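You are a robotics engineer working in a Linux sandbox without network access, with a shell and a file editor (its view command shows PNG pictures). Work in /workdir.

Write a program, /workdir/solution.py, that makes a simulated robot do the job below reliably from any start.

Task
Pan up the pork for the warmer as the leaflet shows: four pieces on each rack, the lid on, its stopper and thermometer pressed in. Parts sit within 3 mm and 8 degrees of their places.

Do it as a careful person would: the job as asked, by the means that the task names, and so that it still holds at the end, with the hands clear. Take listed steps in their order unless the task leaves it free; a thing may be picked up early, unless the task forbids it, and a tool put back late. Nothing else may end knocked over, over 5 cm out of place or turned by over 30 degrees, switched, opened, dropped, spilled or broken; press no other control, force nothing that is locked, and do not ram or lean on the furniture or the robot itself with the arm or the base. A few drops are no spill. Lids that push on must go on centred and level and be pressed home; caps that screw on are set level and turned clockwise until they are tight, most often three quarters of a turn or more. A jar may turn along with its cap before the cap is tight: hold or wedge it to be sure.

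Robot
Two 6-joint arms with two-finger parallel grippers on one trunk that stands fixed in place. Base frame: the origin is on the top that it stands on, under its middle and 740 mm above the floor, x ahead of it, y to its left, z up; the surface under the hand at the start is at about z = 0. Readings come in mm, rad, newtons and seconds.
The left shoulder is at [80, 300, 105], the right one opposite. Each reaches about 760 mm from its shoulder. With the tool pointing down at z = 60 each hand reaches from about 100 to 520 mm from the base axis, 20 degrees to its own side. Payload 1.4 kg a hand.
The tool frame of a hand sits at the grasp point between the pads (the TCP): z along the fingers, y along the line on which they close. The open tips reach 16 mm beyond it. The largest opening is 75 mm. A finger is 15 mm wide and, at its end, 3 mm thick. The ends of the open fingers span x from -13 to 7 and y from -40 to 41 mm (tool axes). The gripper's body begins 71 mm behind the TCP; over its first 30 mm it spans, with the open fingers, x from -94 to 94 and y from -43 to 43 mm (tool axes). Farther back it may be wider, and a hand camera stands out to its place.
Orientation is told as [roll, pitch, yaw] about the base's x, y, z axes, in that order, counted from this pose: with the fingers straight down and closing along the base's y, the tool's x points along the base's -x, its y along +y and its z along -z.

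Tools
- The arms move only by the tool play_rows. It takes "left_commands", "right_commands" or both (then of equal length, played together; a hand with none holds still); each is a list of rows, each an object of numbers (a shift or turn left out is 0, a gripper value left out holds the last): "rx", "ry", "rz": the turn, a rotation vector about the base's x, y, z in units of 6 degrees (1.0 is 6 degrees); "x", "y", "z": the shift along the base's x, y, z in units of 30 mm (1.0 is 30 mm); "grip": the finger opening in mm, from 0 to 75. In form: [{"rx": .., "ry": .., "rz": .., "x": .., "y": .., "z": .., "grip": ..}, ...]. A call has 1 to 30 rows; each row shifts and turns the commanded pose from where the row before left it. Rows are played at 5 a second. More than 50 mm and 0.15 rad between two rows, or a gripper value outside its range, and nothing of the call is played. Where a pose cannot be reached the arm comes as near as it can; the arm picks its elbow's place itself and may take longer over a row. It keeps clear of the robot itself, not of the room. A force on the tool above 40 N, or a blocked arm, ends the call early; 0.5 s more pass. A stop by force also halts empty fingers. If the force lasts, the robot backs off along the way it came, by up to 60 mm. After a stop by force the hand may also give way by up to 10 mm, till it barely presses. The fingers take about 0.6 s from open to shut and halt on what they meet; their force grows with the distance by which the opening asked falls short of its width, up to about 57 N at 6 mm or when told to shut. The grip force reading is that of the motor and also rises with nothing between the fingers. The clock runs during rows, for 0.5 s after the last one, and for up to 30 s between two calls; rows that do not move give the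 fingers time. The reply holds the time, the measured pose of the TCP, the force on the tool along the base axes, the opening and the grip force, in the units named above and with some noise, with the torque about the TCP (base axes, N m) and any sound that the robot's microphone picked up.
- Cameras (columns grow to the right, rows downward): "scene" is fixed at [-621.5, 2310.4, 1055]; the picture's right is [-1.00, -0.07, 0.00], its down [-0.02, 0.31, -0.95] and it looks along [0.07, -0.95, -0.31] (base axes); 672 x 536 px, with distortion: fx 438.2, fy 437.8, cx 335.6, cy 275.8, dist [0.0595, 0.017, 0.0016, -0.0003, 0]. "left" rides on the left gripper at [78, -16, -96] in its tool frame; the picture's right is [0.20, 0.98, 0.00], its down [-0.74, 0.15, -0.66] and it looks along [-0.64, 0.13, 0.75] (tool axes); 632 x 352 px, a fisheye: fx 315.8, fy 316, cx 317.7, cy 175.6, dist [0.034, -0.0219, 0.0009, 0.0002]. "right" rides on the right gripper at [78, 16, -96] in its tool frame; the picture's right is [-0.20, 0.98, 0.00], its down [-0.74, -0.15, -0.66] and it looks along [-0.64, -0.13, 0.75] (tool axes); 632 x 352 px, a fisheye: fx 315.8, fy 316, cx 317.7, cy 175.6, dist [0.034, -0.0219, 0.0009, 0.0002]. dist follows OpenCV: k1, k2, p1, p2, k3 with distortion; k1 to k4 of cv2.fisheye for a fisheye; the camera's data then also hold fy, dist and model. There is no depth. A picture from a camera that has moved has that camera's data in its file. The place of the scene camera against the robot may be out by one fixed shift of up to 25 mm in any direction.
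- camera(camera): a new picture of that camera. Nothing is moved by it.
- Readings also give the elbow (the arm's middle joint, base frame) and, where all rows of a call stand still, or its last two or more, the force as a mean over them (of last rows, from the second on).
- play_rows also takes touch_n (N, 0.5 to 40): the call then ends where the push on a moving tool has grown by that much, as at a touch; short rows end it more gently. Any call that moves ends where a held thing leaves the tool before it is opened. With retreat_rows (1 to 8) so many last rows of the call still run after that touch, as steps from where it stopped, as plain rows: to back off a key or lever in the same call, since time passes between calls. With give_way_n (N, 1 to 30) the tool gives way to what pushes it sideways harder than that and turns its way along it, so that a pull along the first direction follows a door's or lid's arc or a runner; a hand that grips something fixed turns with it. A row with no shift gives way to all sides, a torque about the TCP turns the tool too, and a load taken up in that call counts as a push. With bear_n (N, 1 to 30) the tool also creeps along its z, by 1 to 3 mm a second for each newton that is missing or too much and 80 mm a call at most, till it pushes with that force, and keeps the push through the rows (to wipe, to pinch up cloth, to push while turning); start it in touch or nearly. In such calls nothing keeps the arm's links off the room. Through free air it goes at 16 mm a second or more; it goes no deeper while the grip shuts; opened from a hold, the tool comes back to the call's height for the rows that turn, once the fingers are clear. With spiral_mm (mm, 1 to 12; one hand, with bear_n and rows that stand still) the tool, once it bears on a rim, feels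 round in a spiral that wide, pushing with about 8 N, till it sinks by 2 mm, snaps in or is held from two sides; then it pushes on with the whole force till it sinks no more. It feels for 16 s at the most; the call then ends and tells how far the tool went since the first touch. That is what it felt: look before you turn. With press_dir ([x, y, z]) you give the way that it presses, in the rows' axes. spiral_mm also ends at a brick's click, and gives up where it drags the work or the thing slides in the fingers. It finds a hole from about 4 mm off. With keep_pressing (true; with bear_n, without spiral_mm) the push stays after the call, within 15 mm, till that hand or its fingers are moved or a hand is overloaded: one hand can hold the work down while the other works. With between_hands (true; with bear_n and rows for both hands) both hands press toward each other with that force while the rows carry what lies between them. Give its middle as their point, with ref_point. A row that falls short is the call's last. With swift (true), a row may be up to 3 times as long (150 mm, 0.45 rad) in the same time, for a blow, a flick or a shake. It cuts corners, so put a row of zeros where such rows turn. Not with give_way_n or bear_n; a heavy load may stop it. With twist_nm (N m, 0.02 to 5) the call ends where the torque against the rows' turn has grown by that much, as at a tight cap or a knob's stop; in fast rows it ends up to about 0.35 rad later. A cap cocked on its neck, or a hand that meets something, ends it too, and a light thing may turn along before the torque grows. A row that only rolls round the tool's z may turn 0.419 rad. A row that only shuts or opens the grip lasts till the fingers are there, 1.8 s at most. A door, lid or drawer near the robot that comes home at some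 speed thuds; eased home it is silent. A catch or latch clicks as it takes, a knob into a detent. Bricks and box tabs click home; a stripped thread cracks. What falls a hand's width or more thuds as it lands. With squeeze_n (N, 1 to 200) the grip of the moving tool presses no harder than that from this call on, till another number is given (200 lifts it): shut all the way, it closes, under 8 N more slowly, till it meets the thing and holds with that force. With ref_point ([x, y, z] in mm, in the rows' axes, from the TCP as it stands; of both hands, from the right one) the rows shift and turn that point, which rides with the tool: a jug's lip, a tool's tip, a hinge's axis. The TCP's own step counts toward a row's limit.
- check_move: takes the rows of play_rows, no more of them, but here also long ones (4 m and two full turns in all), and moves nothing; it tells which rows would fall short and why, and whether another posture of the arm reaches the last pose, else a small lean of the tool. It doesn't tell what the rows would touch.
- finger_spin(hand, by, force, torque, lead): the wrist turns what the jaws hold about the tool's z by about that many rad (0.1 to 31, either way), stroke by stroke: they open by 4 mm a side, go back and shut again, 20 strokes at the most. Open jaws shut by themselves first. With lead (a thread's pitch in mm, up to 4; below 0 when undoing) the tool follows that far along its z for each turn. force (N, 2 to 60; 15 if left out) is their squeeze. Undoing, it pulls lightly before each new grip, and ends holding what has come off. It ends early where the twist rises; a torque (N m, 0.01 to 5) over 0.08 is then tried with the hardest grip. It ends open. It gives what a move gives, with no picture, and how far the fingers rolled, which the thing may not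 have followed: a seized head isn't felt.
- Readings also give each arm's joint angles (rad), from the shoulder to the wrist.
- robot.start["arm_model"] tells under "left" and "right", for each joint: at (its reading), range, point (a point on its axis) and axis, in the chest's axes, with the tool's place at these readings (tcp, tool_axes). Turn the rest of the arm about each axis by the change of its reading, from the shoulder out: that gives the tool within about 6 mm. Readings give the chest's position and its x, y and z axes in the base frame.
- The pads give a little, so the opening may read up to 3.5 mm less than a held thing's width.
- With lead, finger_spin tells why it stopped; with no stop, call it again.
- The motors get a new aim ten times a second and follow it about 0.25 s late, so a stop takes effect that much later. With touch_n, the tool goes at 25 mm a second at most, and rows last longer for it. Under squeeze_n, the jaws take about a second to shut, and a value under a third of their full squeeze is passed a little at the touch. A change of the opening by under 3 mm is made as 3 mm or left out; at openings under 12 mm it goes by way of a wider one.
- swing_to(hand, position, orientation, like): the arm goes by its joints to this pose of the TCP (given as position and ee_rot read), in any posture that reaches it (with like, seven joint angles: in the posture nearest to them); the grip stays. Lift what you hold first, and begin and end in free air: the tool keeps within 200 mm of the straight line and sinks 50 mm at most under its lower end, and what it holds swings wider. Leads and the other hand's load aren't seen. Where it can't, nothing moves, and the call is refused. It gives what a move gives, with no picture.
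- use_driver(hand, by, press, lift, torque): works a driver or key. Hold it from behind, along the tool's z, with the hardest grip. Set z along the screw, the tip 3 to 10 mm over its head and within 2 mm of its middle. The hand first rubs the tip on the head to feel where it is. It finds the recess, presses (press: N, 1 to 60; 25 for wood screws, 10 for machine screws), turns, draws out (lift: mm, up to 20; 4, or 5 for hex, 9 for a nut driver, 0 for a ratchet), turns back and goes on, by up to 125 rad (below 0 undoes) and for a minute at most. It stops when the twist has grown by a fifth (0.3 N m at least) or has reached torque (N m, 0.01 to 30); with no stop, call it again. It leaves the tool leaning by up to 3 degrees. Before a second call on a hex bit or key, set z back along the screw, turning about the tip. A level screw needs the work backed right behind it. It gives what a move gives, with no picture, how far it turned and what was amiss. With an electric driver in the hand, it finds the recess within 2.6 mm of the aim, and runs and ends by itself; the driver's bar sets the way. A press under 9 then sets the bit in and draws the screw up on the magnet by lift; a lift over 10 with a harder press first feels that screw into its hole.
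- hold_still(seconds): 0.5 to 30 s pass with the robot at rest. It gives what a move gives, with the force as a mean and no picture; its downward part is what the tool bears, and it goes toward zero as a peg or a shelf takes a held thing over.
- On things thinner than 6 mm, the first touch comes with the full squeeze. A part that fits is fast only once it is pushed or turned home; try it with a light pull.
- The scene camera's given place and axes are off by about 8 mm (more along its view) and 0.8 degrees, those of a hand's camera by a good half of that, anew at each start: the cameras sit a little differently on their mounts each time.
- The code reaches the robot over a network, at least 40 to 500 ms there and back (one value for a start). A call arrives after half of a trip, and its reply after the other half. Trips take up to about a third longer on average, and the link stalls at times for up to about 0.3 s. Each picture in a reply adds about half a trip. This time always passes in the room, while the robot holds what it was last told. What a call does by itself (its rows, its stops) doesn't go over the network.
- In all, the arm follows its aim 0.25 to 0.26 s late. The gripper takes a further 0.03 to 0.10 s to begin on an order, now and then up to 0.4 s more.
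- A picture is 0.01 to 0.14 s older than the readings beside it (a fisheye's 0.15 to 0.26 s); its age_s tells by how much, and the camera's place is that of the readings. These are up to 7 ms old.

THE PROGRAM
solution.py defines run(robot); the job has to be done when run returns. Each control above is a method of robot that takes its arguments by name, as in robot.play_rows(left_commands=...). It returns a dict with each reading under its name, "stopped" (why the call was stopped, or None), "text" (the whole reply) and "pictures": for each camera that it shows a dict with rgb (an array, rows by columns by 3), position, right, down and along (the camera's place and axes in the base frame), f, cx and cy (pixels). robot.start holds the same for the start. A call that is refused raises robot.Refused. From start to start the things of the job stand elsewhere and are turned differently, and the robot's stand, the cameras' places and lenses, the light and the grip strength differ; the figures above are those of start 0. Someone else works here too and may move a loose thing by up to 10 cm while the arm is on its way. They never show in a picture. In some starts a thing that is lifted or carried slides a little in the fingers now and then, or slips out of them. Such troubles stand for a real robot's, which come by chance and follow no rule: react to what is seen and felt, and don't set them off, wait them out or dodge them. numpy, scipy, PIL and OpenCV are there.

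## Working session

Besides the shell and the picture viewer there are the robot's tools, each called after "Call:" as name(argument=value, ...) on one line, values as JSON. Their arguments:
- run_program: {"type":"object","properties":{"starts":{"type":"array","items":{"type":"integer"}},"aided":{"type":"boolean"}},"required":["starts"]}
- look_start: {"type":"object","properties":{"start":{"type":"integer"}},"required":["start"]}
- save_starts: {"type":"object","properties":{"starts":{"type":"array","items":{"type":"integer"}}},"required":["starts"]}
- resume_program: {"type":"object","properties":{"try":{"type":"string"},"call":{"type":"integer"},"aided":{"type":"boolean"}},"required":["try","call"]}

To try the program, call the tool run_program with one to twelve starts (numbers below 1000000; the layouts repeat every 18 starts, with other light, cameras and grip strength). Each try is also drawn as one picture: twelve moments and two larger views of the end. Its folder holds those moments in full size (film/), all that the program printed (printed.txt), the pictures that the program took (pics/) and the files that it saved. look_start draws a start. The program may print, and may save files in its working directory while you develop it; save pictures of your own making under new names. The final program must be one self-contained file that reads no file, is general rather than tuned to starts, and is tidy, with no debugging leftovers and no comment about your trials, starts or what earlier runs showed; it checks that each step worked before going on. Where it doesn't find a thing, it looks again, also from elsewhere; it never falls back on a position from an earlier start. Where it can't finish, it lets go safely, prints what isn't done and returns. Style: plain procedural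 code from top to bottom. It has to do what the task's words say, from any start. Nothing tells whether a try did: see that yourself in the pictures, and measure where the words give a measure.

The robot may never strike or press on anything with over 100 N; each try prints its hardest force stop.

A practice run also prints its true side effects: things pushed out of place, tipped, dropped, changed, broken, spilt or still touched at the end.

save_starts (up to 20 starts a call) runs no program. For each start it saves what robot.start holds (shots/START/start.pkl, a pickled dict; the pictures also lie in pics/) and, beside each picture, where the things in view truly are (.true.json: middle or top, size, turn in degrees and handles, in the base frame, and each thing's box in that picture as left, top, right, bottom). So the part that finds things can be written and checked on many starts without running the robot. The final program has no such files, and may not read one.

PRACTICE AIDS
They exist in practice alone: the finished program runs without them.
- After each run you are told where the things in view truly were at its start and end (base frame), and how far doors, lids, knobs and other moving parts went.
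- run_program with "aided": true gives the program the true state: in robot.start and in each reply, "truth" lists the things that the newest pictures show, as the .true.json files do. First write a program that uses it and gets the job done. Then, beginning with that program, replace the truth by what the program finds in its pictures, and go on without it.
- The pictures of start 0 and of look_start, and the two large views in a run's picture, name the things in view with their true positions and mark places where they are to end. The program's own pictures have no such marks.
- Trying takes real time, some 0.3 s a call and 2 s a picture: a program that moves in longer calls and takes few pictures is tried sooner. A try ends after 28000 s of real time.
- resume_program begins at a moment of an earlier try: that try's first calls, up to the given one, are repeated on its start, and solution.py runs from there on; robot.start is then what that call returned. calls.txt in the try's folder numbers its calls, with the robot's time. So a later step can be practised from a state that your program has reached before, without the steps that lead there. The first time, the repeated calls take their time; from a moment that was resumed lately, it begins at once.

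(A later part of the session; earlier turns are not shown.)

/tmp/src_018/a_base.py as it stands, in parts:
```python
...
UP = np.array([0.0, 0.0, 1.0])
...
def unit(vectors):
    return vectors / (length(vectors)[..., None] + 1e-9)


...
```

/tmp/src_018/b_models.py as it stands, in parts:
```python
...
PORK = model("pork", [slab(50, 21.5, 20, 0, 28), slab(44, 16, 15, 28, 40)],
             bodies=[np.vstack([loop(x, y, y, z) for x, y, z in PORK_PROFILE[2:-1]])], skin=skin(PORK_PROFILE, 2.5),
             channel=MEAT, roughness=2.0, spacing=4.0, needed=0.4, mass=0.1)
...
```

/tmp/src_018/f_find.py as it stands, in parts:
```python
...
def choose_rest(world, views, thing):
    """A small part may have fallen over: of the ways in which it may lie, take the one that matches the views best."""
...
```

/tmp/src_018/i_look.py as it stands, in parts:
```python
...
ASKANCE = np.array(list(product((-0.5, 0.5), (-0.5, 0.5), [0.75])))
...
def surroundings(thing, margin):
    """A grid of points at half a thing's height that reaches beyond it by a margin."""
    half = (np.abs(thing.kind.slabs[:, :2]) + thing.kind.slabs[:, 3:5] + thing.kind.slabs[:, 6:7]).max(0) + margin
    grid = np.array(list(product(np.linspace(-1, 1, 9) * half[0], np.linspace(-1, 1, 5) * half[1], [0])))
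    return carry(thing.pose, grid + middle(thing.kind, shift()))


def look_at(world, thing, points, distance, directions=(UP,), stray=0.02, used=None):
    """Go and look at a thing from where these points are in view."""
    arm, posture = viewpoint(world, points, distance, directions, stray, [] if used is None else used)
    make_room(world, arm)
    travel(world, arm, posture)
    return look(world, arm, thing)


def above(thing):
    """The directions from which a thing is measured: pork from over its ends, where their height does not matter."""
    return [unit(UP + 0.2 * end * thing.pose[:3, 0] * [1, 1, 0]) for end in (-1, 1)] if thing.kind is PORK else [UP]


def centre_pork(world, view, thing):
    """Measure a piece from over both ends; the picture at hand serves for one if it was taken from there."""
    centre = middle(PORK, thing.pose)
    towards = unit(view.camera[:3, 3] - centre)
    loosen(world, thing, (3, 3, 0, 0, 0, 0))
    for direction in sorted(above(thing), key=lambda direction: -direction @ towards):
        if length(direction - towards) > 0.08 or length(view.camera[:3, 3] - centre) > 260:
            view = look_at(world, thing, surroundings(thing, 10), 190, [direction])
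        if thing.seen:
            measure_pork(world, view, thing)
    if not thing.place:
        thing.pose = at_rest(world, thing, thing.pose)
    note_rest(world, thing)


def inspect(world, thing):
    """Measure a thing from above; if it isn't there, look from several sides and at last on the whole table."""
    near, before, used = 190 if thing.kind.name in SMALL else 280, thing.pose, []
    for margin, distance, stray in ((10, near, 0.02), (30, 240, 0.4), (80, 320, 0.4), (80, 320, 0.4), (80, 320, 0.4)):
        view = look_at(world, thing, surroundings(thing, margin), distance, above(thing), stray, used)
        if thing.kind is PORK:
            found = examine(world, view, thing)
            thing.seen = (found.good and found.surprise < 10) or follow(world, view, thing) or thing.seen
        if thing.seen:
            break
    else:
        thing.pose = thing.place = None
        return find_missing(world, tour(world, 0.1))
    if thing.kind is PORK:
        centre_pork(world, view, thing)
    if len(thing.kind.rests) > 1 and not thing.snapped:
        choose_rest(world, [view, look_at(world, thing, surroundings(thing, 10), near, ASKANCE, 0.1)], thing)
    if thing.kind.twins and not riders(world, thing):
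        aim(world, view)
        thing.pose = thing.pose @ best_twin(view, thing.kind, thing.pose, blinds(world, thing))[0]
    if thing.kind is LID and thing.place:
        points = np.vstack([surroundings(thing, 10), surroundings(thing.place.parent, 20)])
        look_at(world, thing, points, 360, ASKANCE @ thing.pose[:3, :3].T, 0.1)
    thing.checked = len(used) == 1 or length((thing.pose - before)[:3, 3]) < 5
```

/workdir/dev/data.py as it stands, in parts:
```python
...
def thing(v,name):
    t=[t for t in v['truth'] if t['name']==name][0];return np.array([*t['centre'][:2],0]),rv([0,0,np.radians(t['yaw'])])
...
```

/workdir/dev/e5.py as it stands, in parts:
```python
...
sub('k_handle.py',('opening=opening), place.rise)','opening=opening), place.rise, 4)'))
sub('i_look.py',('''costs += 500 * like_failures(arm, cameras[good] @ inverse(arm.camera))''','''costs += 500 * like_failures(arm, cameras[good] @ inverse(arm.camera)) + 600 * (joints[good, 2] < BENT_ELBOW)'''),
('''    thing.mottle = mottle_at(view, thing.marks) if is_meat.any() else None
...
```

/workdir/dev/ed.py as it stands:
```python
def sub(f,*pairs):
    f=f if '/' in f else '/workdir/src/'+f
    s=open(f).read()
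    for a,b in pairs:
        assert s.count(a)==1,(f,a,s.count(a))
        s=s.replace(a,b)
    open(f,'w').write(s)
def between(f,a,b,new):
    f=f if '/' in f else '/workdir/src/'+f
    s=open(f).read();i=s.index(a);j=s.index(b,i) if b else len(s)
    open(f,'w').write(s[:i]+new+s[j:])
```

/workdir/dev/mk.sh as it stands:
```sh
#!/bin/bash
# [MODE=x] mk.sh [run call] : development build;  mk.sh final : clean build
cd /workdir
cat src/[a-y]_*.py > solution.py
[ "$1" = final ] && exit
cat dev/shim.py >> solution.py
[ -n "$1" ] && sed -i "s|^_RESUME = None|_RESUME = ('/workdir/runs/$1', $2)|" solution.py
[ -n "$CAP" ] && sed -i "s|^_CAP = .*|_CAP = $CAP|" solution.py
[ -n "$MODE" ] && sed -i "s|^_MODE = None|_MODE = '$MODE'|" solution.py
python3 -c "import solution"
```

View /workdir/v/a.jpg

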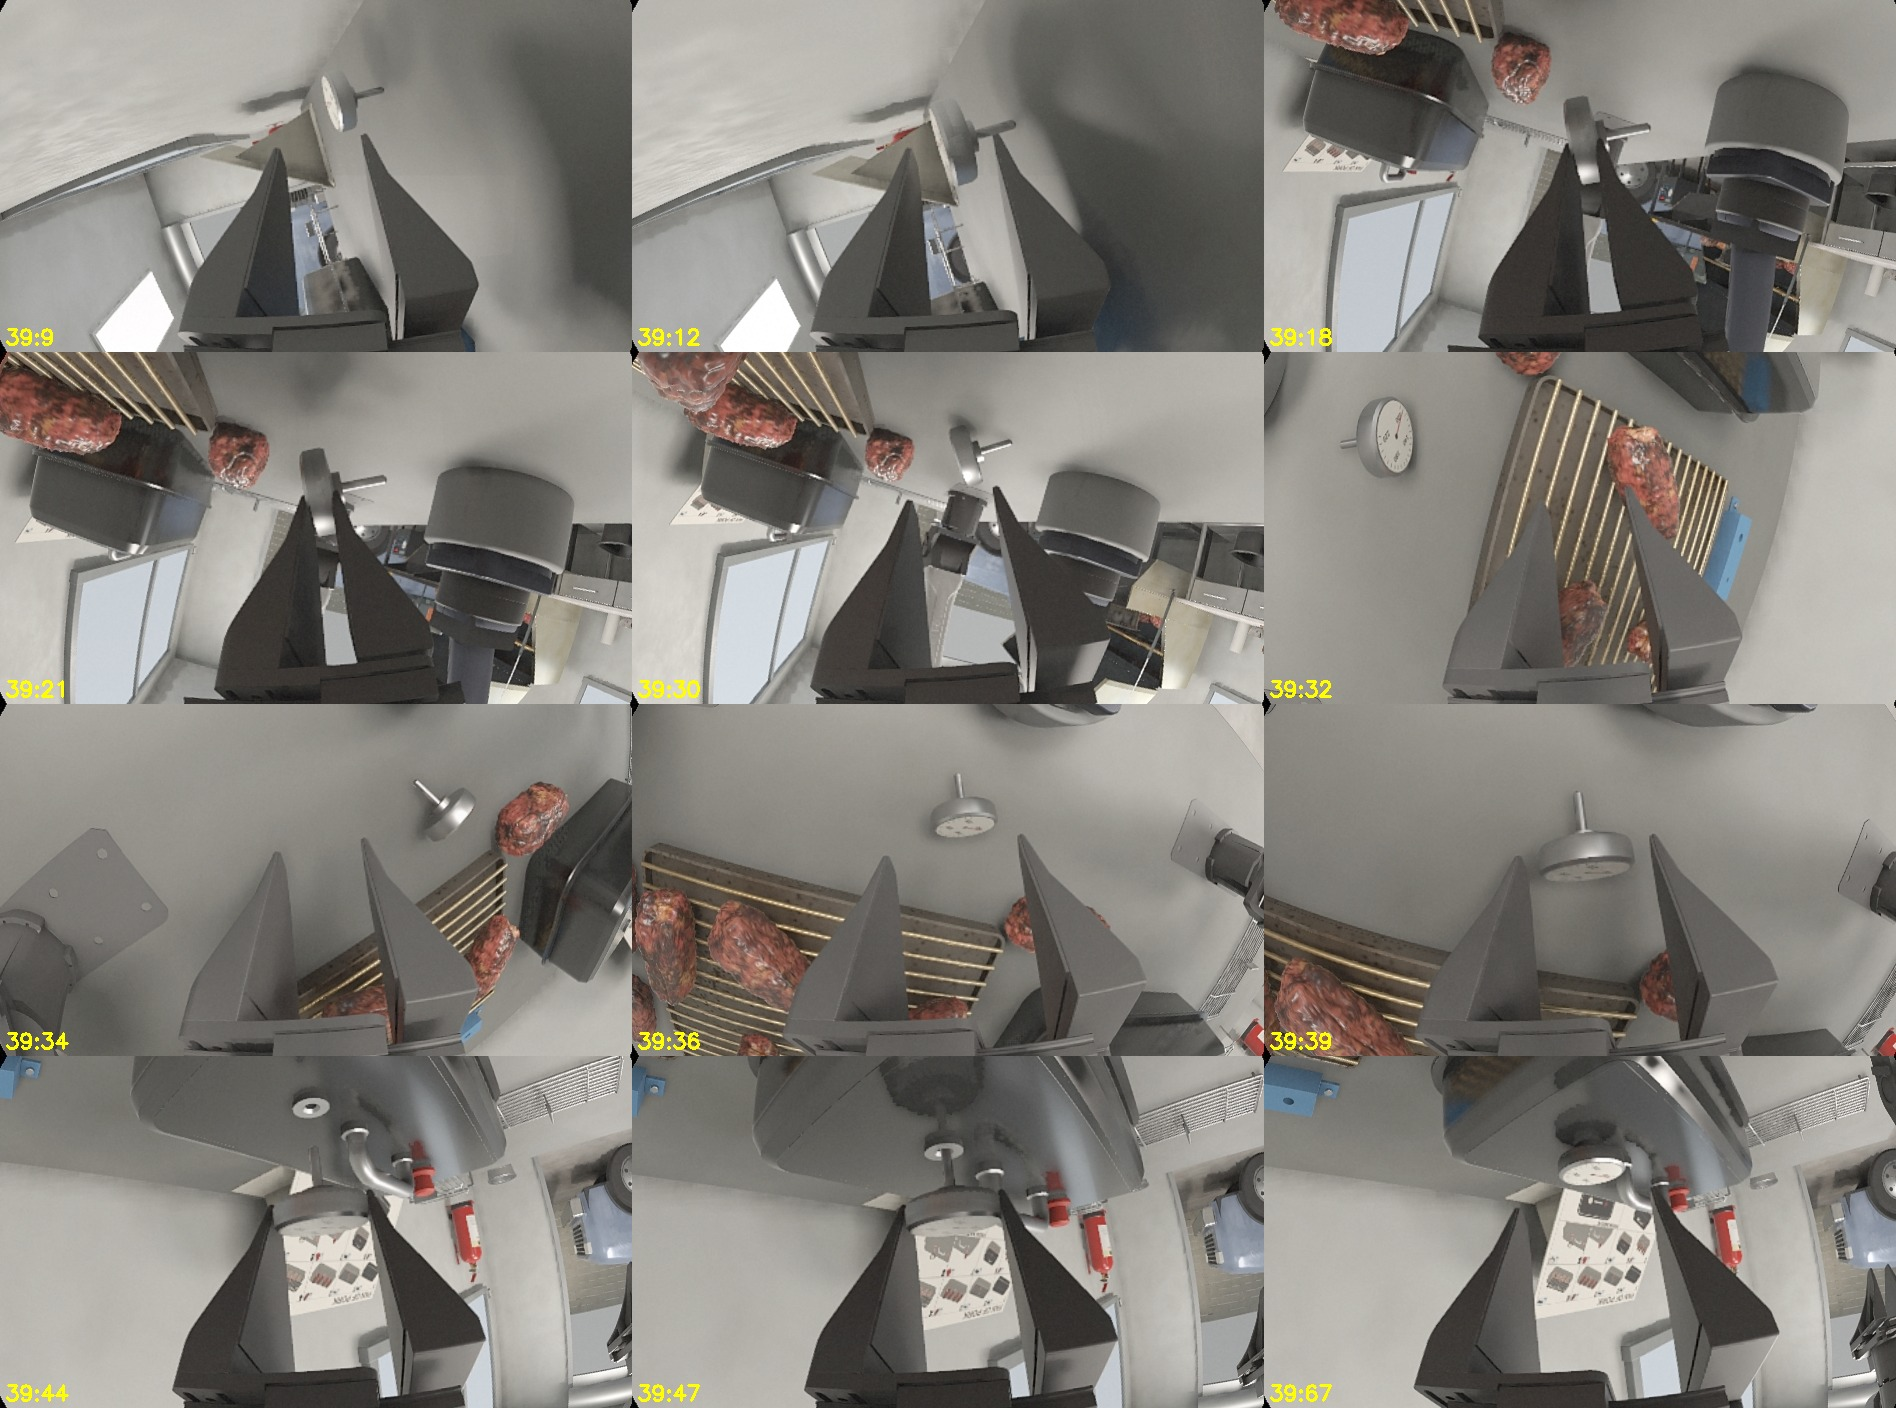

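```bash
cd /workdir; cat src/c_fit.py; OMP_NUM_THREADS=1 python3 dev/snap.py thermometer 019_start39 30 34 018_start39 134 139
```

```text
# ------------------------------------------------------------------ fitting a model to a picture

NEAR = np.array([5, 5, 7, 2 * DEG, 2 * DEG, 3 * DEG])


def carry_edges(pose, edges):
    directions = edges[:, 3:12].reshape(-1, 3, 3) @ pose[:3, :3].T
    return np.hstack([carry(pose, edges[:, :3]), directions.reshape(-1, 9), edges[:, 12:]])


def edges_of(kind, pose, camera):
    """The model's edges in the table frame, with the outline that its round bodies show to this camera."""
    return carry_edges(pose, np.vstack([kind.edges] + outline(kind, (inverse(pose) @ camera)[:3, 3])))


def outline(kind, eye):
    """Edge samples round the union of the model's convex bodies, as seen from eye."""
    ahead = unit(-eye)
    across = unit(np.cross(ahead, np.eye(3)[np.argmin(np.abs(ahead))]))
    plane = np.stack([across, np.cross(ahead, across)], 1)
    rims = []
    for body in kind.bodies:
        depths = (body - eye) @ ahead / length(eye)
        flat = np.float32((body - eye) @ plane / depths[:, None])
        order = cv2.convexHull(flat, returnPoints=False)[:, 0]
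        order = np.r_[order, order[0]]
        rims.append((flat[order], depths[order]))
    parts = []
    for flat, depths in rims:
        part = strip(flat @ plane.T, kind.spacing, bright=0 if kind.channel == GREY else -1, up=ahead, channel=kind.channel)
        ends = np.r_[0, np.cumsum(length(np.diff(flat, axis=0)))]
        depth = np.interp((np.arange(len(part)) + 0.5) * ends[-1] / len(part), ends, depths)
        clear = np.ones(len(part), bool)
        for other, _ in rims:
            if other is not flat:
                clear &= [cv2.pointPolygonTest(other, point, True) < -0.3 for point in (part[:, :3] @ plane).tolist()]
        part[:, :3] = eye + (part[:, :3] - eye) * depth[:, None]
        parts.append(part[clear])
    return parts


def sample(image, pixels):
    flat = np.float32(pixels).reshape(len(pixels), -1, 2)
    return cv2.remap(image, flat, None, cv2.INTER_LINEAR, borderMode=cv2.BORDER_REPLICATE).reshape(pixels.shape[:-1])


def in_picture(view, points):
    """Which points lie in the part of the picture that the fingers leave free."""
    pixels = project(carry(inverse(view.camera), points))
    inside = np.all((pixels > 0) & (pixels < [WIDTH - 1, HEIGHT - 1]), -1)
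    columns, rows = np.moveaxis(np.where(inside[..., None], pixels, 0).round().astype(int), -1, 0)
    return inside & view.free[rows, columns]


def facing(view, edges):
    back = unit(view.camera[:3, 3] - edges[:, :3])
    return (np.sum(back * edges[:, 9:12], 1) >= 0) & (length(np.cross(back, edges[:, 3:6])) > 0.2)


def in_sight(view, edges, screens=(), backdrops=()):
    """Which edge samples face the camera, lie in the picture, are behind no screen and before no backdrop."""
    back = view.camera[:3, 3] - edges[:, :3]
    seen = facing(view, edges) & in_picture(view, edges[:, :3]) & (length(back) > 45)
    for solids, steps in ((screens, np.r_[0, np.geomspace(4, 260, 24)]), (backdrops, -np.arange(5, 200, 12))):
        if len(solids) and seen.any():
            steps = np.minimum(steps, length(back[seen])[:, None] - 30)
            rays = edges[seen, None, :3] + steps[..., None] * unit(back[seen])[:, None]
            seen[seen] = distance_to(solids, rays, 1).min(1) > 1
    return seen


def profiles(view, edges, centre, reach):
    """How strongly each edge shows at half-pixel steps across it, and how a change of pose moves it."""
    into_camera = inverse(view.camera)
    points = edges[:, :3]
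    pixels = project(carry(into_camera, points))
    slopes = np.stack([project(carry(into_camera, points + step)) - pixels for step in np.eye(3)], 1)
    along = unit(np.einsum("ni,nij->nj", edges[:, 3:6], slopes))
    across = along[:, ::-1] * [1, -1]
    gradient = np.einsum("nij,nj->ni", slopes, across)
    offsets = np.arange(-reach, reach + 0.1, 0.5)
    is_bar = edges[:, 12] > 0
    half_width = np.where(is_bar, np.maximum(length(gradient) * edges[:, 12], 0.9), 0)
    sides = np.stack([-half_width + 0.8, -half_width - 0.8, half_width + 0.8, half_width - 0.8], 1)
    spots = (pixels[:, None, None, None] + (sides[:, :, None] + offsets)[..., None, None] * across[:, None, None, None]
             + np.array([-1.5, 0, 1.5])[:, None] * along[:, None, None, None])
    values = np.zeros(spots.shape[:3])
    for channel in np.unique(edges[:, 13]).astype(int):
        chosen = edges[:, 13] == channel
        values[chosen] = sample(view.images[channel], spots[chosen]).mean(-1)
    rise, fall = values[:, 0] - values[:, 1], values[:, 3] - values[:, 2]
    sign = np.sign(np.sum(gradient * edges[:, 6:9], 1))[:, None]
    strength = np.where(is_bar[:, None], (rise + fall) / 2 - np.abs(rise - fall) / 4,
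                        np.where(sign == 0, np.abs(rise), rise * sign))
    return strength, np.hstack([gradient, np.cross(points - centre, gradient)])


def peaks(strength):
    """Offsets in pixels and weights of the local maxima of each profile."""
    before, here, after = strength[:, :-2], strength[:, 1:-1], strength[:, 2:]
    is_peak = (here >= before) & (here > after) & (here > 0.025)
    offsets = (np.arange(here.shape[1]) - (here.shape[1] - 1) / 2) / 2
    offsets = offsets + 0.25 * (before - after) / np.minimum(before - 2 * here + after, -1e-6)
    return np.where(is_peak, offsets, 0), np.where(is_peak, np.tanh(here / 0.12), 0)


def best_guess(strength, jacobian, spread):
    """The change of pose, drawn from its spread, that puts the most samples on edges."""
    random = np.random.default_rng(0)
    root, rows = np.linalg.cholesky(spread), np.arange(len(strength))
    response = np.float32(np.pad(np.tanh(np.maximum(strength, 0) / 0.15), ((0, 0), (1, 1))))
    middle = response.shape[1] // 2
    chosen = np.zeros((1, 6))
    for size, count in ((1.1, 1500), (0.45, 60), (0.2, 50), (0.08, 40)):
        smooth = cv2.GaussianBlur(response, (0, 1), max(size * middle / 16, 1), sigmaY=0.01)
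        draws = np.vstack([chosen, (chosen + size * random.normal(size=(count, len(chosen), 6))).reshape(-1, 6)])
        columns = np.clip(np.rint(2 * draws @ (jacobian @ root).T).astype(int) + middle, 0, 2 * middle)
        scores = smooth[rows, columns].mean(1) - 0.002 * length(draws) ** 2
        chosen = draws[np.argsort(-scores)[:10]]
    return root @ chosen[0]


def fit(view, kind, expected, spread, hidden_by=(), start=None):
    """Fit a model near its expected pose, or near start; gives the pose, its spread and how well it matched.

    score is the part of the visible edges that was found beyond chance, share the part that was visible.
    """
    pose, firmness = expected if start is None else start, np.linalg.inv(spread)
    for stage, width in enumerate((0, 1.5, 1.0, 0.7)):
        edges = edges_of(kind, pose, view.camera)
        if stage < 2 or kind.bodies:
            seen = in_sight(view, edges, *hidden_by)
        if seen.sum() < 12:
            return Record(pose=expected, score=0.0, share=0.0, surprise=0.0)
        share, edges = seen.sum() / max(facing(view, edges).sum(), seen.sum()), edges[seen]
        if stage == 0:
            jacobian = profiles(view, edges, pose[:3, 3], 0)[1]
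            near = spread if start is None else np.linalg.inv(firmness + np.diag(NEAR ** -2.0))
            reach = np.ceil(min(3 * np.percentile(np.sqrt(np.sum(jacobian @ near * jacobian, 1)), 80), 30))
            if reach > 3:
                pose = nudge(pose, best_guess(*profiles(view, edges, pose[:3, 3], reach), near))
            continue
        slack = np.hypot(1, kind.roughness * FOCAL[0] / np.median(length(edges[:, :3] - view.camera[:3, 3])))
        width *= slack
        reach = np.ceil(5 * width)
        strength, jacobian = profiles(view, edges, pose[:3, 3], reach)
        offsets, weights = peaks(strength)
        so_far, step = difference(pose, expected), np.zeros(6)
        for _ in range(4):
            belief = weights * np.exp(-0.5 * ((offsets - (jacobian @ step)[:, None]) / width) ** 2)
            total = belief.sum(1)
            trust = total / (total + 0.15) / slack ** 2
            target = np.sum(belief * offsets, 1) / (total + 1e-9)
            information = firmness + jacobian.T @ (jacobian * trust[:, None])
            step = np.linalg.solve(information, jacobian.T @ (trust * target) - firmness @ so_far)
        pose = nudge(pose, step)
    chance = min(weights.sum(1).mean() * 1.25 * width / (reach - 0.5), 0.8)
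    step = difference(pose, expected)
    return Record(pose=pose, spread=np.linalg.inv(information), step=step, surprise=step @ firmness @ step,
                  score=(belief.max(1).mean() - chance) / (1 - chance), share=share, edges=edges, found=belief.max(1))


def best_twin(view, kind, pose, hidden_by):
    """Of a pose and those in which the thing looks much the same, the move to the one that matches best, and its fit."""
    moves = [np.eye(4), *kind.twins]
    fits = [fit(view, kind, pose @ move, np.diag(NEAR / 5) ** 2, hidden_by) for move in moves]
    return max(zip(moves, fits), key=lambda pair: pair[1].score * pair[1].share ** 0.1)
```

View /workdir/v/a.jpg

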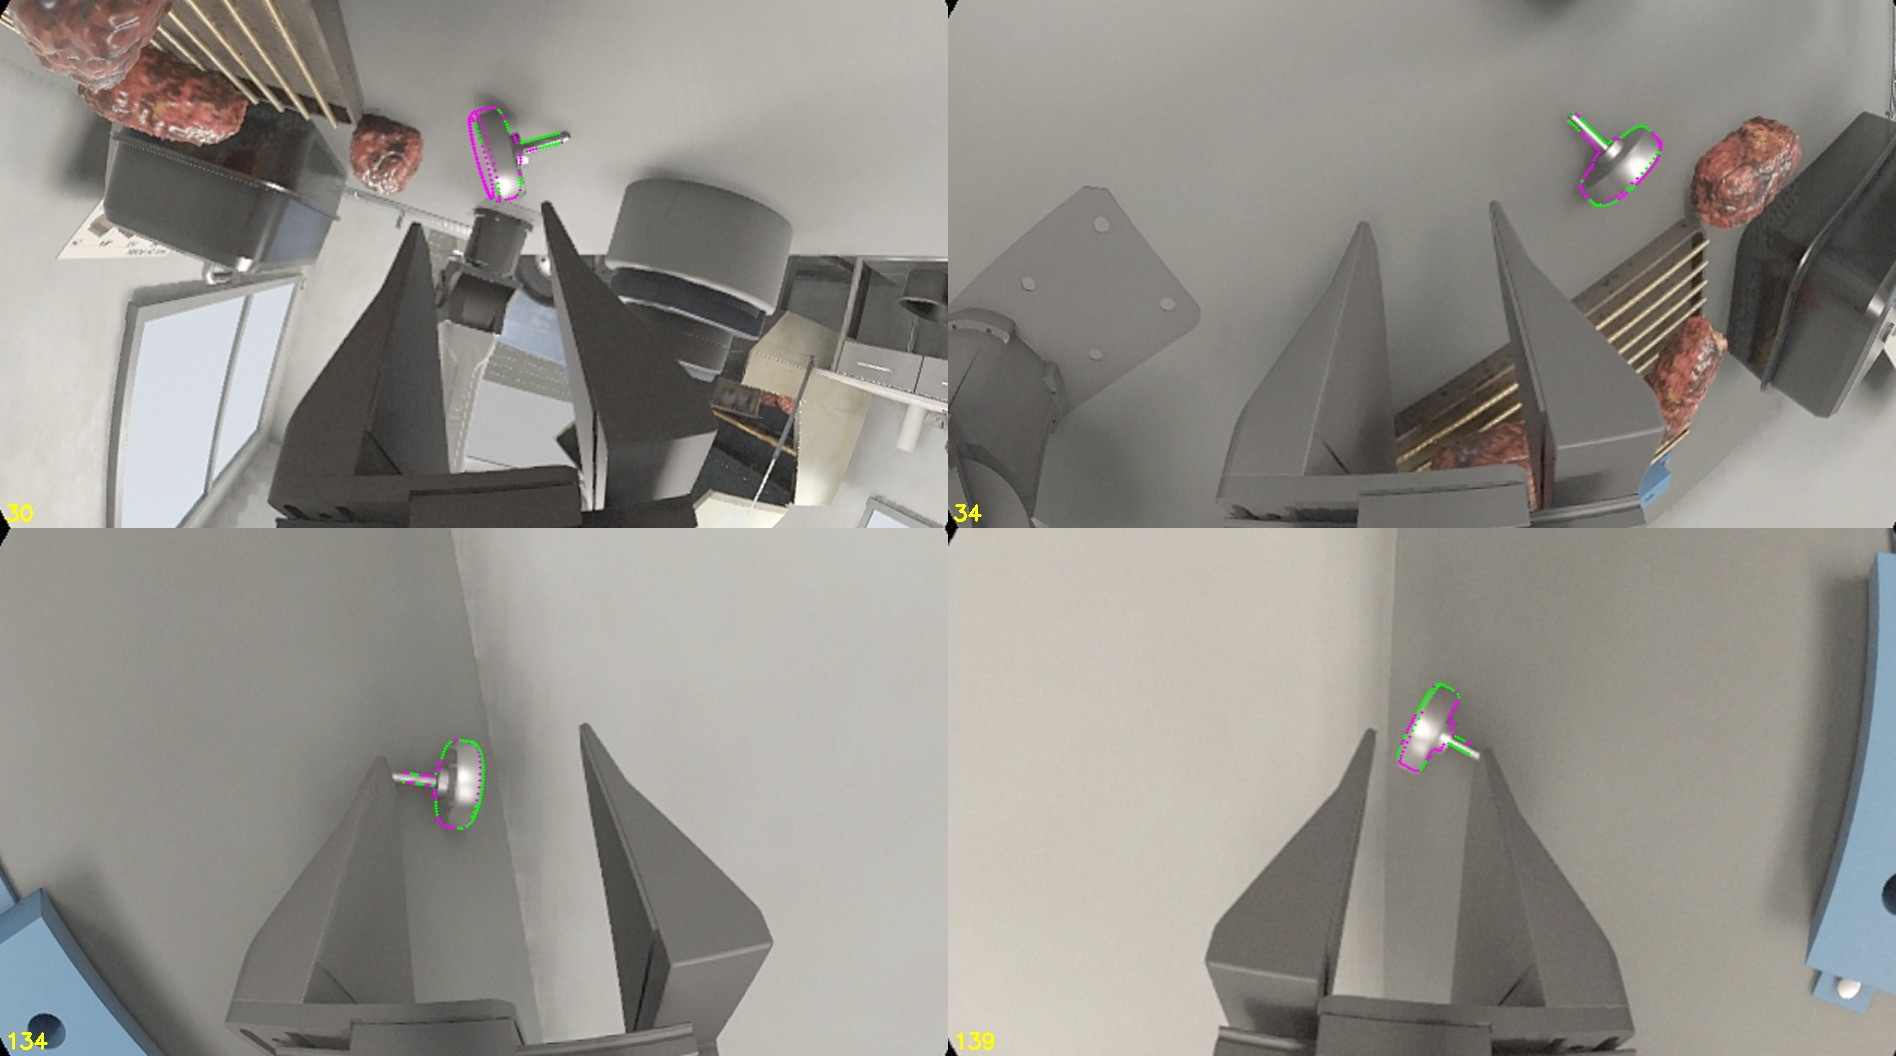

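```bash
cd /workdir; python3 - <<'E'
import sys; sys.path.insert(0,'dev')
from ed import *
between('i_look.py','def above','def centre_pork','''def above(thing):
    """The directions from which a thing is measured: pork from over its ends, where their height does not matter,
    and anything else from over its top, even if it has fallen over."""
    leans = np.outer((-0.2, 0.2), thing.pose[:3, 0]) if thing.kind is PORK else 0.7 * thing.pose[None, :3, 2]
    return unit(UP + leans * [1, 1, 0])


''')
sub('i_look.py',("        choose_rest(world, [view, look_at(world, thing, surroundings(thing, 10), near, ASKANCE, 0.1)], thing)\n",
"        second = look_at(world, thing, surroundings(thing, 10), near, ASKANCE + above(thing) * [1, 1, 0], 0.1)\n        choose_rest(world, [view, second], thing)\n"))
E
MODE=drop CAP=1000 dev/mk.sh
```

```text
(no output)
```

Call:
run_program(starts=[37,40,44,48], aided=true)

```text
start 37: the program ran to its end; ended at 663 s after 365 calls; force stops 0; side effects: none; picture: runs/020_start37/film.png
truly, at the start (base frame, mm): small roaster pan middle [317.0, 250.0, 30.0], turned -90.0 degrees; low pan rack middle [176.0, 571.0, 21.0], turned 155.0 degrees; tall pan rack middle [437.0, 587.0, 47.0], turned -88.0 degrees; pork piece middle [274.0, -62.0, 38.0], turned -4.0 degrees; pork piece middle [401.0, -198.0, 38.0], turned -146.0 degrees; pork piece middle [231.0, -313.0, 22.0], turned -23.0 degrees; pork piece middle [385.0, 43.0, 38.0], turned -17.0 degrees; pork piece middle [634.0, 5.0, 20.0], turned -145.0 degrees; pork piece middle [397.0, -99.0, 38.0], turned 9.0 degrees; pork piece middle [359.0, -311.0, 20.0], turned -96.0 degrees; domed pan lid middle [596.0, 309.0, 57.0], turned -179.0 degrees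; vent stopper middle [507.0, -172.0, 15.0], turned -7.0 degrees; pan thermometer middle [572.0, 112.0, 19.0], turned 47.0 degrees; cooling grate middle [342.0, -100.0, 9.0], turned -90.0 degrees; leaflet middle [631.0, 645.0, 133.0], turned -91.0 degrees
truly, at the end (base frame, mm): small roaster pan middle [317.0, 250.0, 30.0], turned -90.0 degrees; low pan rack middle [176.0, 571.0, 21.0], turned 155.0 degrees; tall pan rack middle [437.0, 587.0, 47.0], turned -88.0 degrees; pork piece middle [180.0, 18.0, 20.0], turned -90.0 degrees; pork piece middle [274.0, -62.0, 38.0], turned -4.0 degrees; pork piece middle [401.0, -198.0, 38.0], turned -146.0 degrees; pork piece middle [231.0, -313.0, 22.0], turned -23.0 degrees; pork piece middle [385.0, 43.0, 38.0], turned -17.0 degrees; pork piece middle [634.0, 5.0, 20.0], turned -145.0 degrees; pork piece middle [397.0, -99.0, 38.0], turned 9.0 degrees; pork piece middle [359.0, -311.0, 20.0], turned -96.0 degrees; domed pan lid middle [316.0, 249.0, 112.0], turned 90.0 degrees; vent stopper middle [317.0, 175.0, 140.0], turned -28.0 degrees; pan thermometer middle [316.0, 322.0, 131.0], turned 86.0 degrees

start 40: the program ran to its end; ended at 594 s after 294 calls; force stops 0; side effects: none; picture: runs/020_start40/film.png
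truly, at the start (base frame, mm): small roaster pan middle [318.0, 266.0, 30.0], turned -92.0 degrees; low pan rack middle [205.0, 690.0, 21.0], turned -110.0 degrees; tall pan rack middle [432.0, 593.0, 47.0], turned -82.0 degrees; pork piece middle [256.0, 10.0, 38.0], turned 9.0 degrees; pork piece middle [264.0, -65.0, 38.0], turned 2.0 degrees; pork piece middle [253.0, -211.0, 38.0], turned -179.0 degrees; pork piece middle [391.0, 25.0, 38.0], turned 3.0 degrees; pork piece middle [399.0, -51.0, 38.0], turned 10.0 degrees; pork piece middle [419.0, -156.0, 38.0], turned 151.0 degrees; pork piece middle [385.0, -306.0, 20.0], turned -8.0 degrees; domed pan lid middle [534.0, 250.0, 57.0], turned -93.0 degrees; vent stopper middle [612.0, 28.0, 15.0], turned -97.0 degrees; pan thermometer middle [660.0, -154.0, 19.0], turned -102.0 degrees; cooling grate middle [335.0, -96.0, 9.0], turned -84.0 degrees; leaflet middle [661.0, 640.0, 133.0], turned -90.0 degrees
truly, at the end (base frame, mm): small roaster pan middle [318.0, 266.0, 30.0], turned -92.0 degrees; low pan rack middle [205.0, 690.0, 21.0], turned -110.0 degrees; tall pan rack middle [432.0, 593.0, 47.0], turned -82.0 degrees; pork piece middle [256.0, 10.0, 38.0], turned 9.0 degrees; pork piece middle [264.0, -65.0, 38.0], turned 2.0 degrees; pork piece middle [158.0, -42.0, 20.0], turned -90.0 degrees; pork piece middle [253.0, -211.0, 38.0], turned -179.0 degrees; pork piece middle [391.0, 25.0, 38.0], turned 3.0 degrees; pork piece middle [399.0, -51.0, 38.0], turned 10.0 degrees; pork piece middle [419.0, -156.0, 38.0], turned 151.0 degrees; pork piece middle [385.0, -306.0, 20.0], turned -8.0 degrees; domed pan lid middle [320.0, 264.0, 112.0], turned -91.0 degrees; pan thermometer middle [318.0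, 191.0, 131.0], turned -79.0 degrees

start 44: the program ran to its end; ended at 535 s after 229 calls; force stops 0; side effects: none; picture: runs/020_start44/film.png
truly, at the start (base frame, mm): small roaster pan middle [294.0, 256.0, 30.0], turned -90.0 degrees; low pan rack middle [164.0, 559.0, 21.0], turned 23.0 degrees; tall pan rack middle [429.0, 578.0, 47.0], turned -92.0 degrees; pork piece middle [169.0, -97.0, 20.0], turned -67.0 degrees; pork piece middle [274.0, -138.0, 38.0], turned 2.0 degrees; pork piece middle [262.0, -281.0, 20.0], turned 178.0 degrees; pork piece middle [610.0, 9.0, 20.0], turned 72.0 degrees; pork piece middle [444.0, -63.0, 38.0], turned 58.0 degrees; pork piece middle [436.0, -309.0, 20.0], turned 93.0 degrees; pork piece middle [420.0, -164.0, 38.0], turned -177.0 degrees; domed pan lid middle [587.0, 206.0, 57.0], turned -9.0 degrees; vent stopper middle [597.0, -90.0, 15.0], turned 36.0 degrees; pan thermometer middle [573.0, -183.0, 19.0], turned -170.0 degrees; cooling grate middle [342.0, -100.0, 9.0], turned -90.0 degrees; leaflet middle [642.0, 607.0, 133.0], turned -95.0 degrees
truly, at the end (base frame, mm): small roaster pan middle [294.0, 256.0, 30.0], turned -90.0 degrees; low pan rack middle [164.0, 559.0, 21.0], turned 23.0 degrees; tall pan rack middle [429.0, 578.0, 47.0], turned -92.0 degrees; pork piece middle [274.0, 14.0, 38.0], turned 3.0 degrees; pork piece middle [169.0, -97.0, 20.0], turned -67.0 degrees; pork piece middle [274.0, -138.0, 38.0], turned 2.0 degrees; pork piece middle [262.0, -281.0, 20.0], turned 178.0 degrees; pork piece middle [610.0, 9.0, 20.0], turned 72.0 degrees; pork piece middle [444.0, -63.0, 38.0], turned 58.0 degrees; pork piece middle [436.0, -309.0, 20.0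], turned 93.0 degrees; pork piece middle [420.0, -164.0, 38.0], turned -177.0 degrees; domed pan lid middle [295.0, 258.0, 112.0], turned -89.0 degrees; vent stopper middle [572.0, -149.0, 12.0], turned 47.0 degrees; pan thermometer middle [573.0, -183.0, 19.0], turned -170.0 degrees
not done: stopper on the lid
not done: thermometer on the lid

start 48: the program ran to its end; ended at 917 s after 415 calls; force stops 0; side effects: none; picture: runs/020_start48/film.png
truly, at the start (base frame, mm): small roaster pan middle [270.0, 257.0, 30.0], turned 80.0 degrees; low pan rack middle [140.0, 576.0, 21.0], turned 26.0 degrees; tall pan rack middle [437.0, 585.0, 47.0], turned -90.0 degrees; pork piece middle [196.0, 32.0, 33.0], turned 2.0 degrees; pork piece middle [176.0, -62.0, 27.0], turned -56.0 degrees; pork piece middle [154.0, -178.0, 22.0], turned -103.0 degrees; pork piece middle [521.0, -269.0, 22.0], turned 66.0 degrees; pork piece middle [410.0, 14.0, 38.0], turned -3.0 degrees; pork piece middle [410.0, -62.0, 38.0], turned 4.0 degrees; pork piece middle [360.0, -166.0, 38.0], turned 175.0 degrees; pork piece middle [345.0, -310.0, 20.0], turned 82.0 degrees; domed pan lid middle [567.0, 236.0, 57.0], turned -98.0 degrees; vent stopper middle [576.0, 15.0, 15.0], turned -24.0 degrees; pan thermometer middle [614.0, -78.0, 19.0], turned 57.0 degrees; cooling grate middle [342.0, -100.0, 9.0], turned -90.0 degrees; leaflet middle [645.0, 640.0, 133.0], turned -95.0 degrees
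truly, at the end (base frame, mm): small roaster pan middle [270.0, 257.0, 30.0], turned 80.0 degrees; low pan rack middle [140.0, 576.0, 21.0], turned 26.0 degrees; tall pan rack middle [437.0, 585.0, 47.0], turned -90.0 degrees; pork piece middle [196.0, 32.0, 33.0], turned 2.0 degrees; pork piece middle [176.0, -62.0, 27.0], turned -56.0 degrees; pork piece middle [154.0, -178.0, 22.0], turned -103.0 degrees; pork piece middle [521.0, -269.0, 22.0], turned 66.0 degrees; pork piece middle [410.0, 14.0, 38.0], turned -3.0 degrees; pork piece middle [410.0, -62.0, 38.0], turned 4.0 degrees; pork piece middle [360.0, -166.0, 38.0], turned 175.0 degrees; domed pan lid middle [268.0, 258.0, 112.0], turned -99.0 degrees; vent stopper middle [280.0, 331.0, 140.0], turned 47.0 degrees; pan thermometer middle [256.0, 186.0, 131.0], turned 177.0 degrees
```

```bash
cd /workdir; for s in 37 40 44 48; do echo == $s; grep -E "PLAN|PRINT|DROP|INSPECT (sto|the)|PRESS|CLEARING|TEXT" runs/020_start$s/dev.txt | sed 's/err \[[^]]*\] yaw [-0-9.]* //g' | cut -c1-170; done
```

```text
== 37
[44 105s] PLAN left lid 4 [598. 307.   0.] -> [318. 250.  55.]  cost 1.9 lean 39 tilt 28 true 0 cpu 55
[79 178s] INSPECT stopper 15 tilt 1/0 => tilt 1/0
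[79 178s] PLAN left lid 4 [318. 250.  52.] -> [320. 251.  55.]  cost 0.8 lean 27 tilt 27 true 0 cpu 63
[101 213s] PLAN right stopper 15 [ 505. -173.    1.] -> [319. 177. 125.]  cost 2.8 lean 36 tilt -1 true 0 cpu 64
[111 232s] DROP stopper
[128 255s] PRESS False calls 9 from z 125.8 moved [-2.6  0.6 -1.5]
[185 346s] INSPECT stopper 15 tilt 1/0 => tilt 1/0
[194 369s] INSPECT stopper 15 tilt 1/0 => tilt 1/0
[194 369s] PLAN right stopper 15 [ 548. -138.    0.] -> [318. 176. 126.]  cost 2.6 lean 36 tilt -1 true 0 cpu 73
[214 400s]   TEXT None | ['heard: snap'] [[0.0, 0.1, 12.2]]
[215 402s] PRESS True calls 5 from z 131.3 moved [ 0.5  0.6 -5.9]
[226 423s] INSPECT stopper 15 tilt 0/0 => tilt 0/0 [0.3 0.2 0.4] TRUE off [-0.5  0.3] z [125.0, 154.0] yaw 62 tilt 0
[232 432s] INSPECT thermometer 16 tilt 2/0 => tilt 2/0
[232 432s] PLAN left thermometer 16 [574. 111.   0.] -> [318. 323. 112.]  cost 1.6 lean 33 tilt 1 true 0 cpu 78
[243 449s] DROP thermometer
[262 474s] PRESS False calls 8 from z 116.1 moved [-1.   1.1 -1.6]
[318 568s] INSPECT thermometer 16 tilt 0/0 => tilt 2/0
[329 598s] INSPECT thermometer 16 tilt 2/0 => tilt 1/0
[329 598s] PLAN left thermometer 16 [544. 100.  -0.] -> [319. 323. 112.]  cost 1.6 lean 28 tilt 1 true 0 cpu 93
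[353 639s]   TEXT None | ['heard: snap'] [[-0.4, -0.5, 7.8]]
[354 640s] PRESS True calls 4 from z 119.8 moved [-0.4  0.5 -8. ]
[364 658s] INSPECT thermometer 16 tilt 0/0 => tilt 0/0 [0.4 0.1 0.1] TRUE off [-0.5  0.8] z [112.0, 151.0] yaw -4 tilt 0
== 40
[44 117s] PLAN left lid 4 [531. 246.   0.] -> [315. 263.  55.]  cost 0.8 lean 28 tilt 28 true 0 cpu 64
[80 194s] INSPECT stopper 15 tilt 2/0 => tilt 2/0
[80 194s] PLAN left stopper 15 [608.  24.   2.] -> [321. 337. 126.]  cost 2.6 lean 41 tilt 1 true 0 cpu 68
[90 213s] PRINT setback: out of the left arm's reach
[105 236s] INSPECT stopper 15 tilt 0/0 => tilt 1/0
[105 236s] PLAN left stopper 15 [612.  22.   3.] -> [320. 337. 126.]  cost 3.5 lean 41 tilt 1 true 0 cpu 71
[125 270s]   TEXT None | ['heard: snap'] [[0.7, -0.2, 10.4]]
[126 272s] PRESS True calls 4 from z 132.3 moved [-3.4 -0.7 -7. ]
[136 289s] INSPECT stopper 15 tilt 0/0 => tilt 0/0 [0.3 0.2 0.6] TRUE off [0.5 0.2] z [125.0, 154.0] yaw -17 tilt 0
[143 304s] INSPECT thermometer 16 no truth => tilt 1/0
[143 304s] PLAN right thermometer 16 [ 656. -157.    2.] -> [313. 190. 112.]  cost 1.9 lean 41 tilt -1 true 0 cpu 75
[157 328s] DROP thermometer
[183 367s] PRESS False calls 8 from z 119.1 moved [ 0.5 -2.4 -6.5]
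[240 477s] INSPECT thermometer 16 no truth => tilt 56/56
[251 508s] INSPECT thermometer 16 tilt 56/56 => tilt 56/56
[251 508s] PLAN right thermometer 16 [ 636. -152.    1.] -> [313. 190. 112.]  cost 4.0 lean 23 tilt -23 true 56 cpu 89
[281 561s]   TEXT None | ['heard: snap'] [[-0.1, 3.0, 13.7]]
[282 563s] PRESS True calls 5 from z 124.5 moved [ -0.3   0.1 -13.7]
[293 588s] INSPECT thermometer 16 tilt 1/0 => tilt 1/0 [0.5 0.1 0.7] TRUE off [0.5 0.8] z [112.0, 151.0] yaw 12 tilt 0
== 44
[44 114s] PLAN left lid 4 [583. 205.   0.] -> [290. 256.  55.]  cost 2.6 lean 39 tilt 28 true 0 cpu 67
[76 191s] INSPECT stopper 15 tilt 1/0 => tilt 1/0
[76 191s] PLAN right stopper 15 [594. -91.   2.] -> [128.  54.   0.] RELAY cost 6.3 lean 33 tilt -1 true 0 cpu 76
[88 215s] DROP stopper
[209 446s] INSPECT stopper 15 tilt 106/105 => tilt 106/105
[209 446s] CLEARING stopper 10
[213 463s] INSPECT thermometer 16 tilt 1/0 => tilt 1/0
[213 463s] CLEARING stopper 10
[213 463s] PLAN right thermometer 16 [ 570. -185.   -0.] -> [147. 111.   2.] RELAY cost 11.4 lean 41 tilt 1 true 0 cpu 109
[215 476s] CLEARING stopper 10
[219 489s] INSPECT thermometer 16 tilt 45/0 => tilt 0/0
[219 489s] CLEARING stopper 10
[219 489s] PLAN right thermometer 16 [ 570. -185.    0.] -> [485. 173.   2.] RELAY cost 10.3 lean 24 tilt -0 true 0 cpu 128
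[221 507s] PRINT setback: the thermometer is not seen before the hand
[226 514s] INSPECT thermometer 16 tilt 0/0 => tilt 1/0
[226 514s] CLEARING stopper 10
[226 514s] PLAN right thermometer 16 [ 571. -184.   -2.] -> [475. 161.   2.] RELAY cost 10.6 lean 17 tilt -0 true 0 cpu 139
[228 530s] CLEARING stopper 0
[228 530s] PRINT not done: stopper on the lid
[228 530s] PRINT not done: thermometer on the lid
== 48
[44 110s] PLAN left lid 4 [572. 242.   0.] -> [274. 263.  55.]  cost 1.0 lean 35 tilt -35 true 0 cpu 67
[73 167s] INSPECT stopper 15 tilt 1/0 => tilt 1/0
[73 167s] PLAN left stopper 15 [583.  21.   1.] -> [487. 148.   0.] RELAY cost 8.9 lean 44 tilt -1 true 0 cpu 75
[77 180s]   TEXT stopped in row 7 (left hand): the arm was blocked (upper arm on something outside); the commanded pose is now the measured one | ['the left upper arm lea
[77 180s] PRINT setback: the left arm was stopped: stopped in row 7 (left hand): the arm was blocked (upper arm on something outside); the commanded pose is now the measu
[82 186s] INSPECT stopper 15 tilt 1/0 => tilt 1/0
[82 186s] PLAN left stopper 15 [583.  21.   2.] -> [287. 335. 126.]  cost 8.5 lean 33 tilt 1 true 0 cpu 78
[93 204s] DROP stopper
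[112 229s] PRESS False calls 7 from z 126.6 moved [-0.7 -0.4 -1.9]
[168 320s] INSPECT stopper 15 tilt 0/0 => tilt 1/0
[177 345s] INSPECT stopper 15 tilt 1/0 => tilt 1/0
[177 345s] PLAN left stopper 15 [574.  42.   2.] -> [287. 336. 126.]  cost 3.3 lean 33 tilt 1 true 0 cpu 87
[202 389s]   TEXT None | ['heard: snap', 'hardest press of base, trunk or arm so far: 42 N', 'stops so far: 1'] [[0.6, 1.1, 15.4]]
[203 391s] PRESS True calls 6 from z 132.7 moved [-2.7  0.  -7.8]
[213 409s] INSPECT stopper 15 tilt 0/0 => tilt 0/0 [0.6 0.2 0.6] TRUE off [-0.3 -1. ] z [125.0, 154.0] yaw -34 tilt 0
[220 423s] INSPECT thermometer 16 tilt 2/0 => tilt 1/0
[220 423s] PLAN right thermometer 16 [621. -72.   0.] -> [262. 191. 113.]  cost 1.8 lean 40 tilt -1 true 0 cpu 92
[229 440s] PRINT setback: out of the right arm's reach
[243 460s] INSPECT thermometer 16 tilt 0/0 => tilt 57/56
[243 460s] PLAN right thermometer 16 [631. -64.   2.] -> [488. 175.   2.] RELAY cost 10.7 lean 42 tilt 14 true 56 cpu 107
[245 478s] PRINT setback: the thermometer is not seen before the hand
[252 488s] INSPECT thermometer 16 tilt 57/56 => tilt 58/56
[252 488s] PLAN right thermometer 16 [632. -64.   1.] -> [424. 158.   2.] RELAY cost 12.2 lean 34 tilt -3 true 56 cpu 125
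[254 508s] PRINT setback: the thermometer is not seen before the hand
[261 520s] INSPECT thermometer 16 tilt 58/56 => tilt 57/56
[261 520s] PLAN right thermometer 16 [635. -65.  -2.] -> [ 96. 116.   2.] RELAY cost 11.4 lean 37 tilt 6 true 56 cpu 145
[263 542s] PRINT setback: the thermometer is not seen before the hand
[268 550s] INSPECT thermometer 16 tilt 57/56 => tilt 57/56
[268 550s] PLAN right thermometer 16 [634. -64.  -2.] -> [463. 160.   2.] RELAY cost 12.0 lean 34 tilt -11 true 56 cpu 164
[270 572s] PRINT setback: the thermometer is not seen before the hand
[277 583s] INSPECT thermometer 16 tilt 57/56 => tilt 59/56
[277 583s] PLAN right thermometer 16 [635. -67.  -0.] -> [420. 185.   2.] RELAY cost 12.0 lean 31 tilt 18 true 56 cpu 186
[279 607s] PRINT setback: the thermometer is not seen before the hand
[286 616s] INSPECT thermometer 16 tilt 59/56 => tilt 57/56
[286 616s] PLAN right thermometer 16 [632. -66.   1.] -> [ 266. -296.    2.] RELAY cost 13.1 lean 37 tilt 5 true 56 cpu 220
[292 672s] INSPECT thermometer 16 tilt 56/56 => tilt 57/56
[292 672s] PLAN right thermometer 16 [630. -65.   1.] -> [418. 183.   2.] RELAY cost 12.2 lean 43 tilt 23 true 56 cpu 255
[294 693s] PRINT setback: the thermometer is not seen before the hand
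[299 700s] INSPECT thermometer 16 tilt 57/56 => tilt 57/56
[299 700s] PLAN right thermometer 16 [631. -65.   1.] -> [109. -98.   2.] RELAY cost 11.6 lean 41 tilt 7 true 56 cpu 273
[301 721s] PRINT setback: the thermometer is not seen before the hand
[308 731s] INSPECT thermometer 16 tilt 57/56 => tilt 57/56
[308 731s] PLAN right thermometer 16 [632. -67.   0.] -> [490. 210.   2.] RELAY cost 12.6 lean 41 tilt -2 true 56 cpu 292
[323 772s] PRINT setback: out of the right arm's reach
[327 776s] PRINT setback: out of the right arm's reach
[328 778s] PRINT setback: the thermometer can't be set down as it is held
[329 779s] PRINT setback: the thermometer can't be set down as it is held
[330 780s] PRINT setback: the thermometer can't be set down as it is held
[331 781s] PRINT setback: the thermometer can't be set down as it is held
[332 783s] PRINT setback: the thermometer can't be set down as it is held
[333 784s] PRINT setback: the thermometer can't be set down as it is held
[334 785s] PRINT setback: the thermometer can't be set down as it is held
[335 786s] PRINT setback: the thermometer can't be set down as it is held
[336 787s] PRINT setback: the thermometer can't be set down as it is held
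[337 788s] PRINT setback: the thermometer can't be set down as it is held
[338 790s] PRINT setback: the thermometer can't be set down as it is held
[339 791s] PRINT setback: the thermometer can't be set down as it is held
[340 792s] PRINT setback: the thermometer can't be set down as it is held
[341 793s] PRINT setback: the thermometer can't be set down as it is held
[342 794s] PRINT setback: the thermometer can't be set down as it is held
[343 795s] PRINT setback: the thermometer can't be set down as it is held
[344 796s] PRINT setback: the thermometer can't be set down as it is held
[345 798s] PRINT setback: the thermometer can't be set down as it is held
[346 799s] PRINT setback: the thermometer can't be set down as it is held
[347 800s] PRINT setback: the thermometer can't be set down as it is held
[348 801s] PRINT setback: the thermometer can't be set down as it is held
[349 802s] PRINT setback: the thermometer can't be set down as it is held
[350 804s] PRINT setback: the thermometer can't be set down as it is held
[351 805s] PRINT setback: the thermometer can't be set down as it is held
[352 806s] PRINT setback: the thermometer can't be set down as it is held
[380 843s] INSPECT thermometer 16 tilt 55/56 => tilt 57/56
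[380 843s] PLAN left thermometer 16 [538. 193.   0.] -> [261. 191. 113.]  cost 2.1 lean 30 tilt 9 true 56 cpu 298
[403 888s]   TEXT None | ['heard: snap', 'hardest press of base, trunk or arm so far: 42 N', 'stops so far: 1'] [[1.0, 0.1, 10.1]]
[404 889s] PRESS True calls 4 from z 119.4 moved [ 0.2 -0.1 -7.8]
[414 910s] INSPECT thermometer 16 tilt 1/0 => tilt 1/0 [1.  0.1 0.6] TRUE off [-0.3 -0.3] z [112.0, 151.0] yaw -83 tilt 0
```

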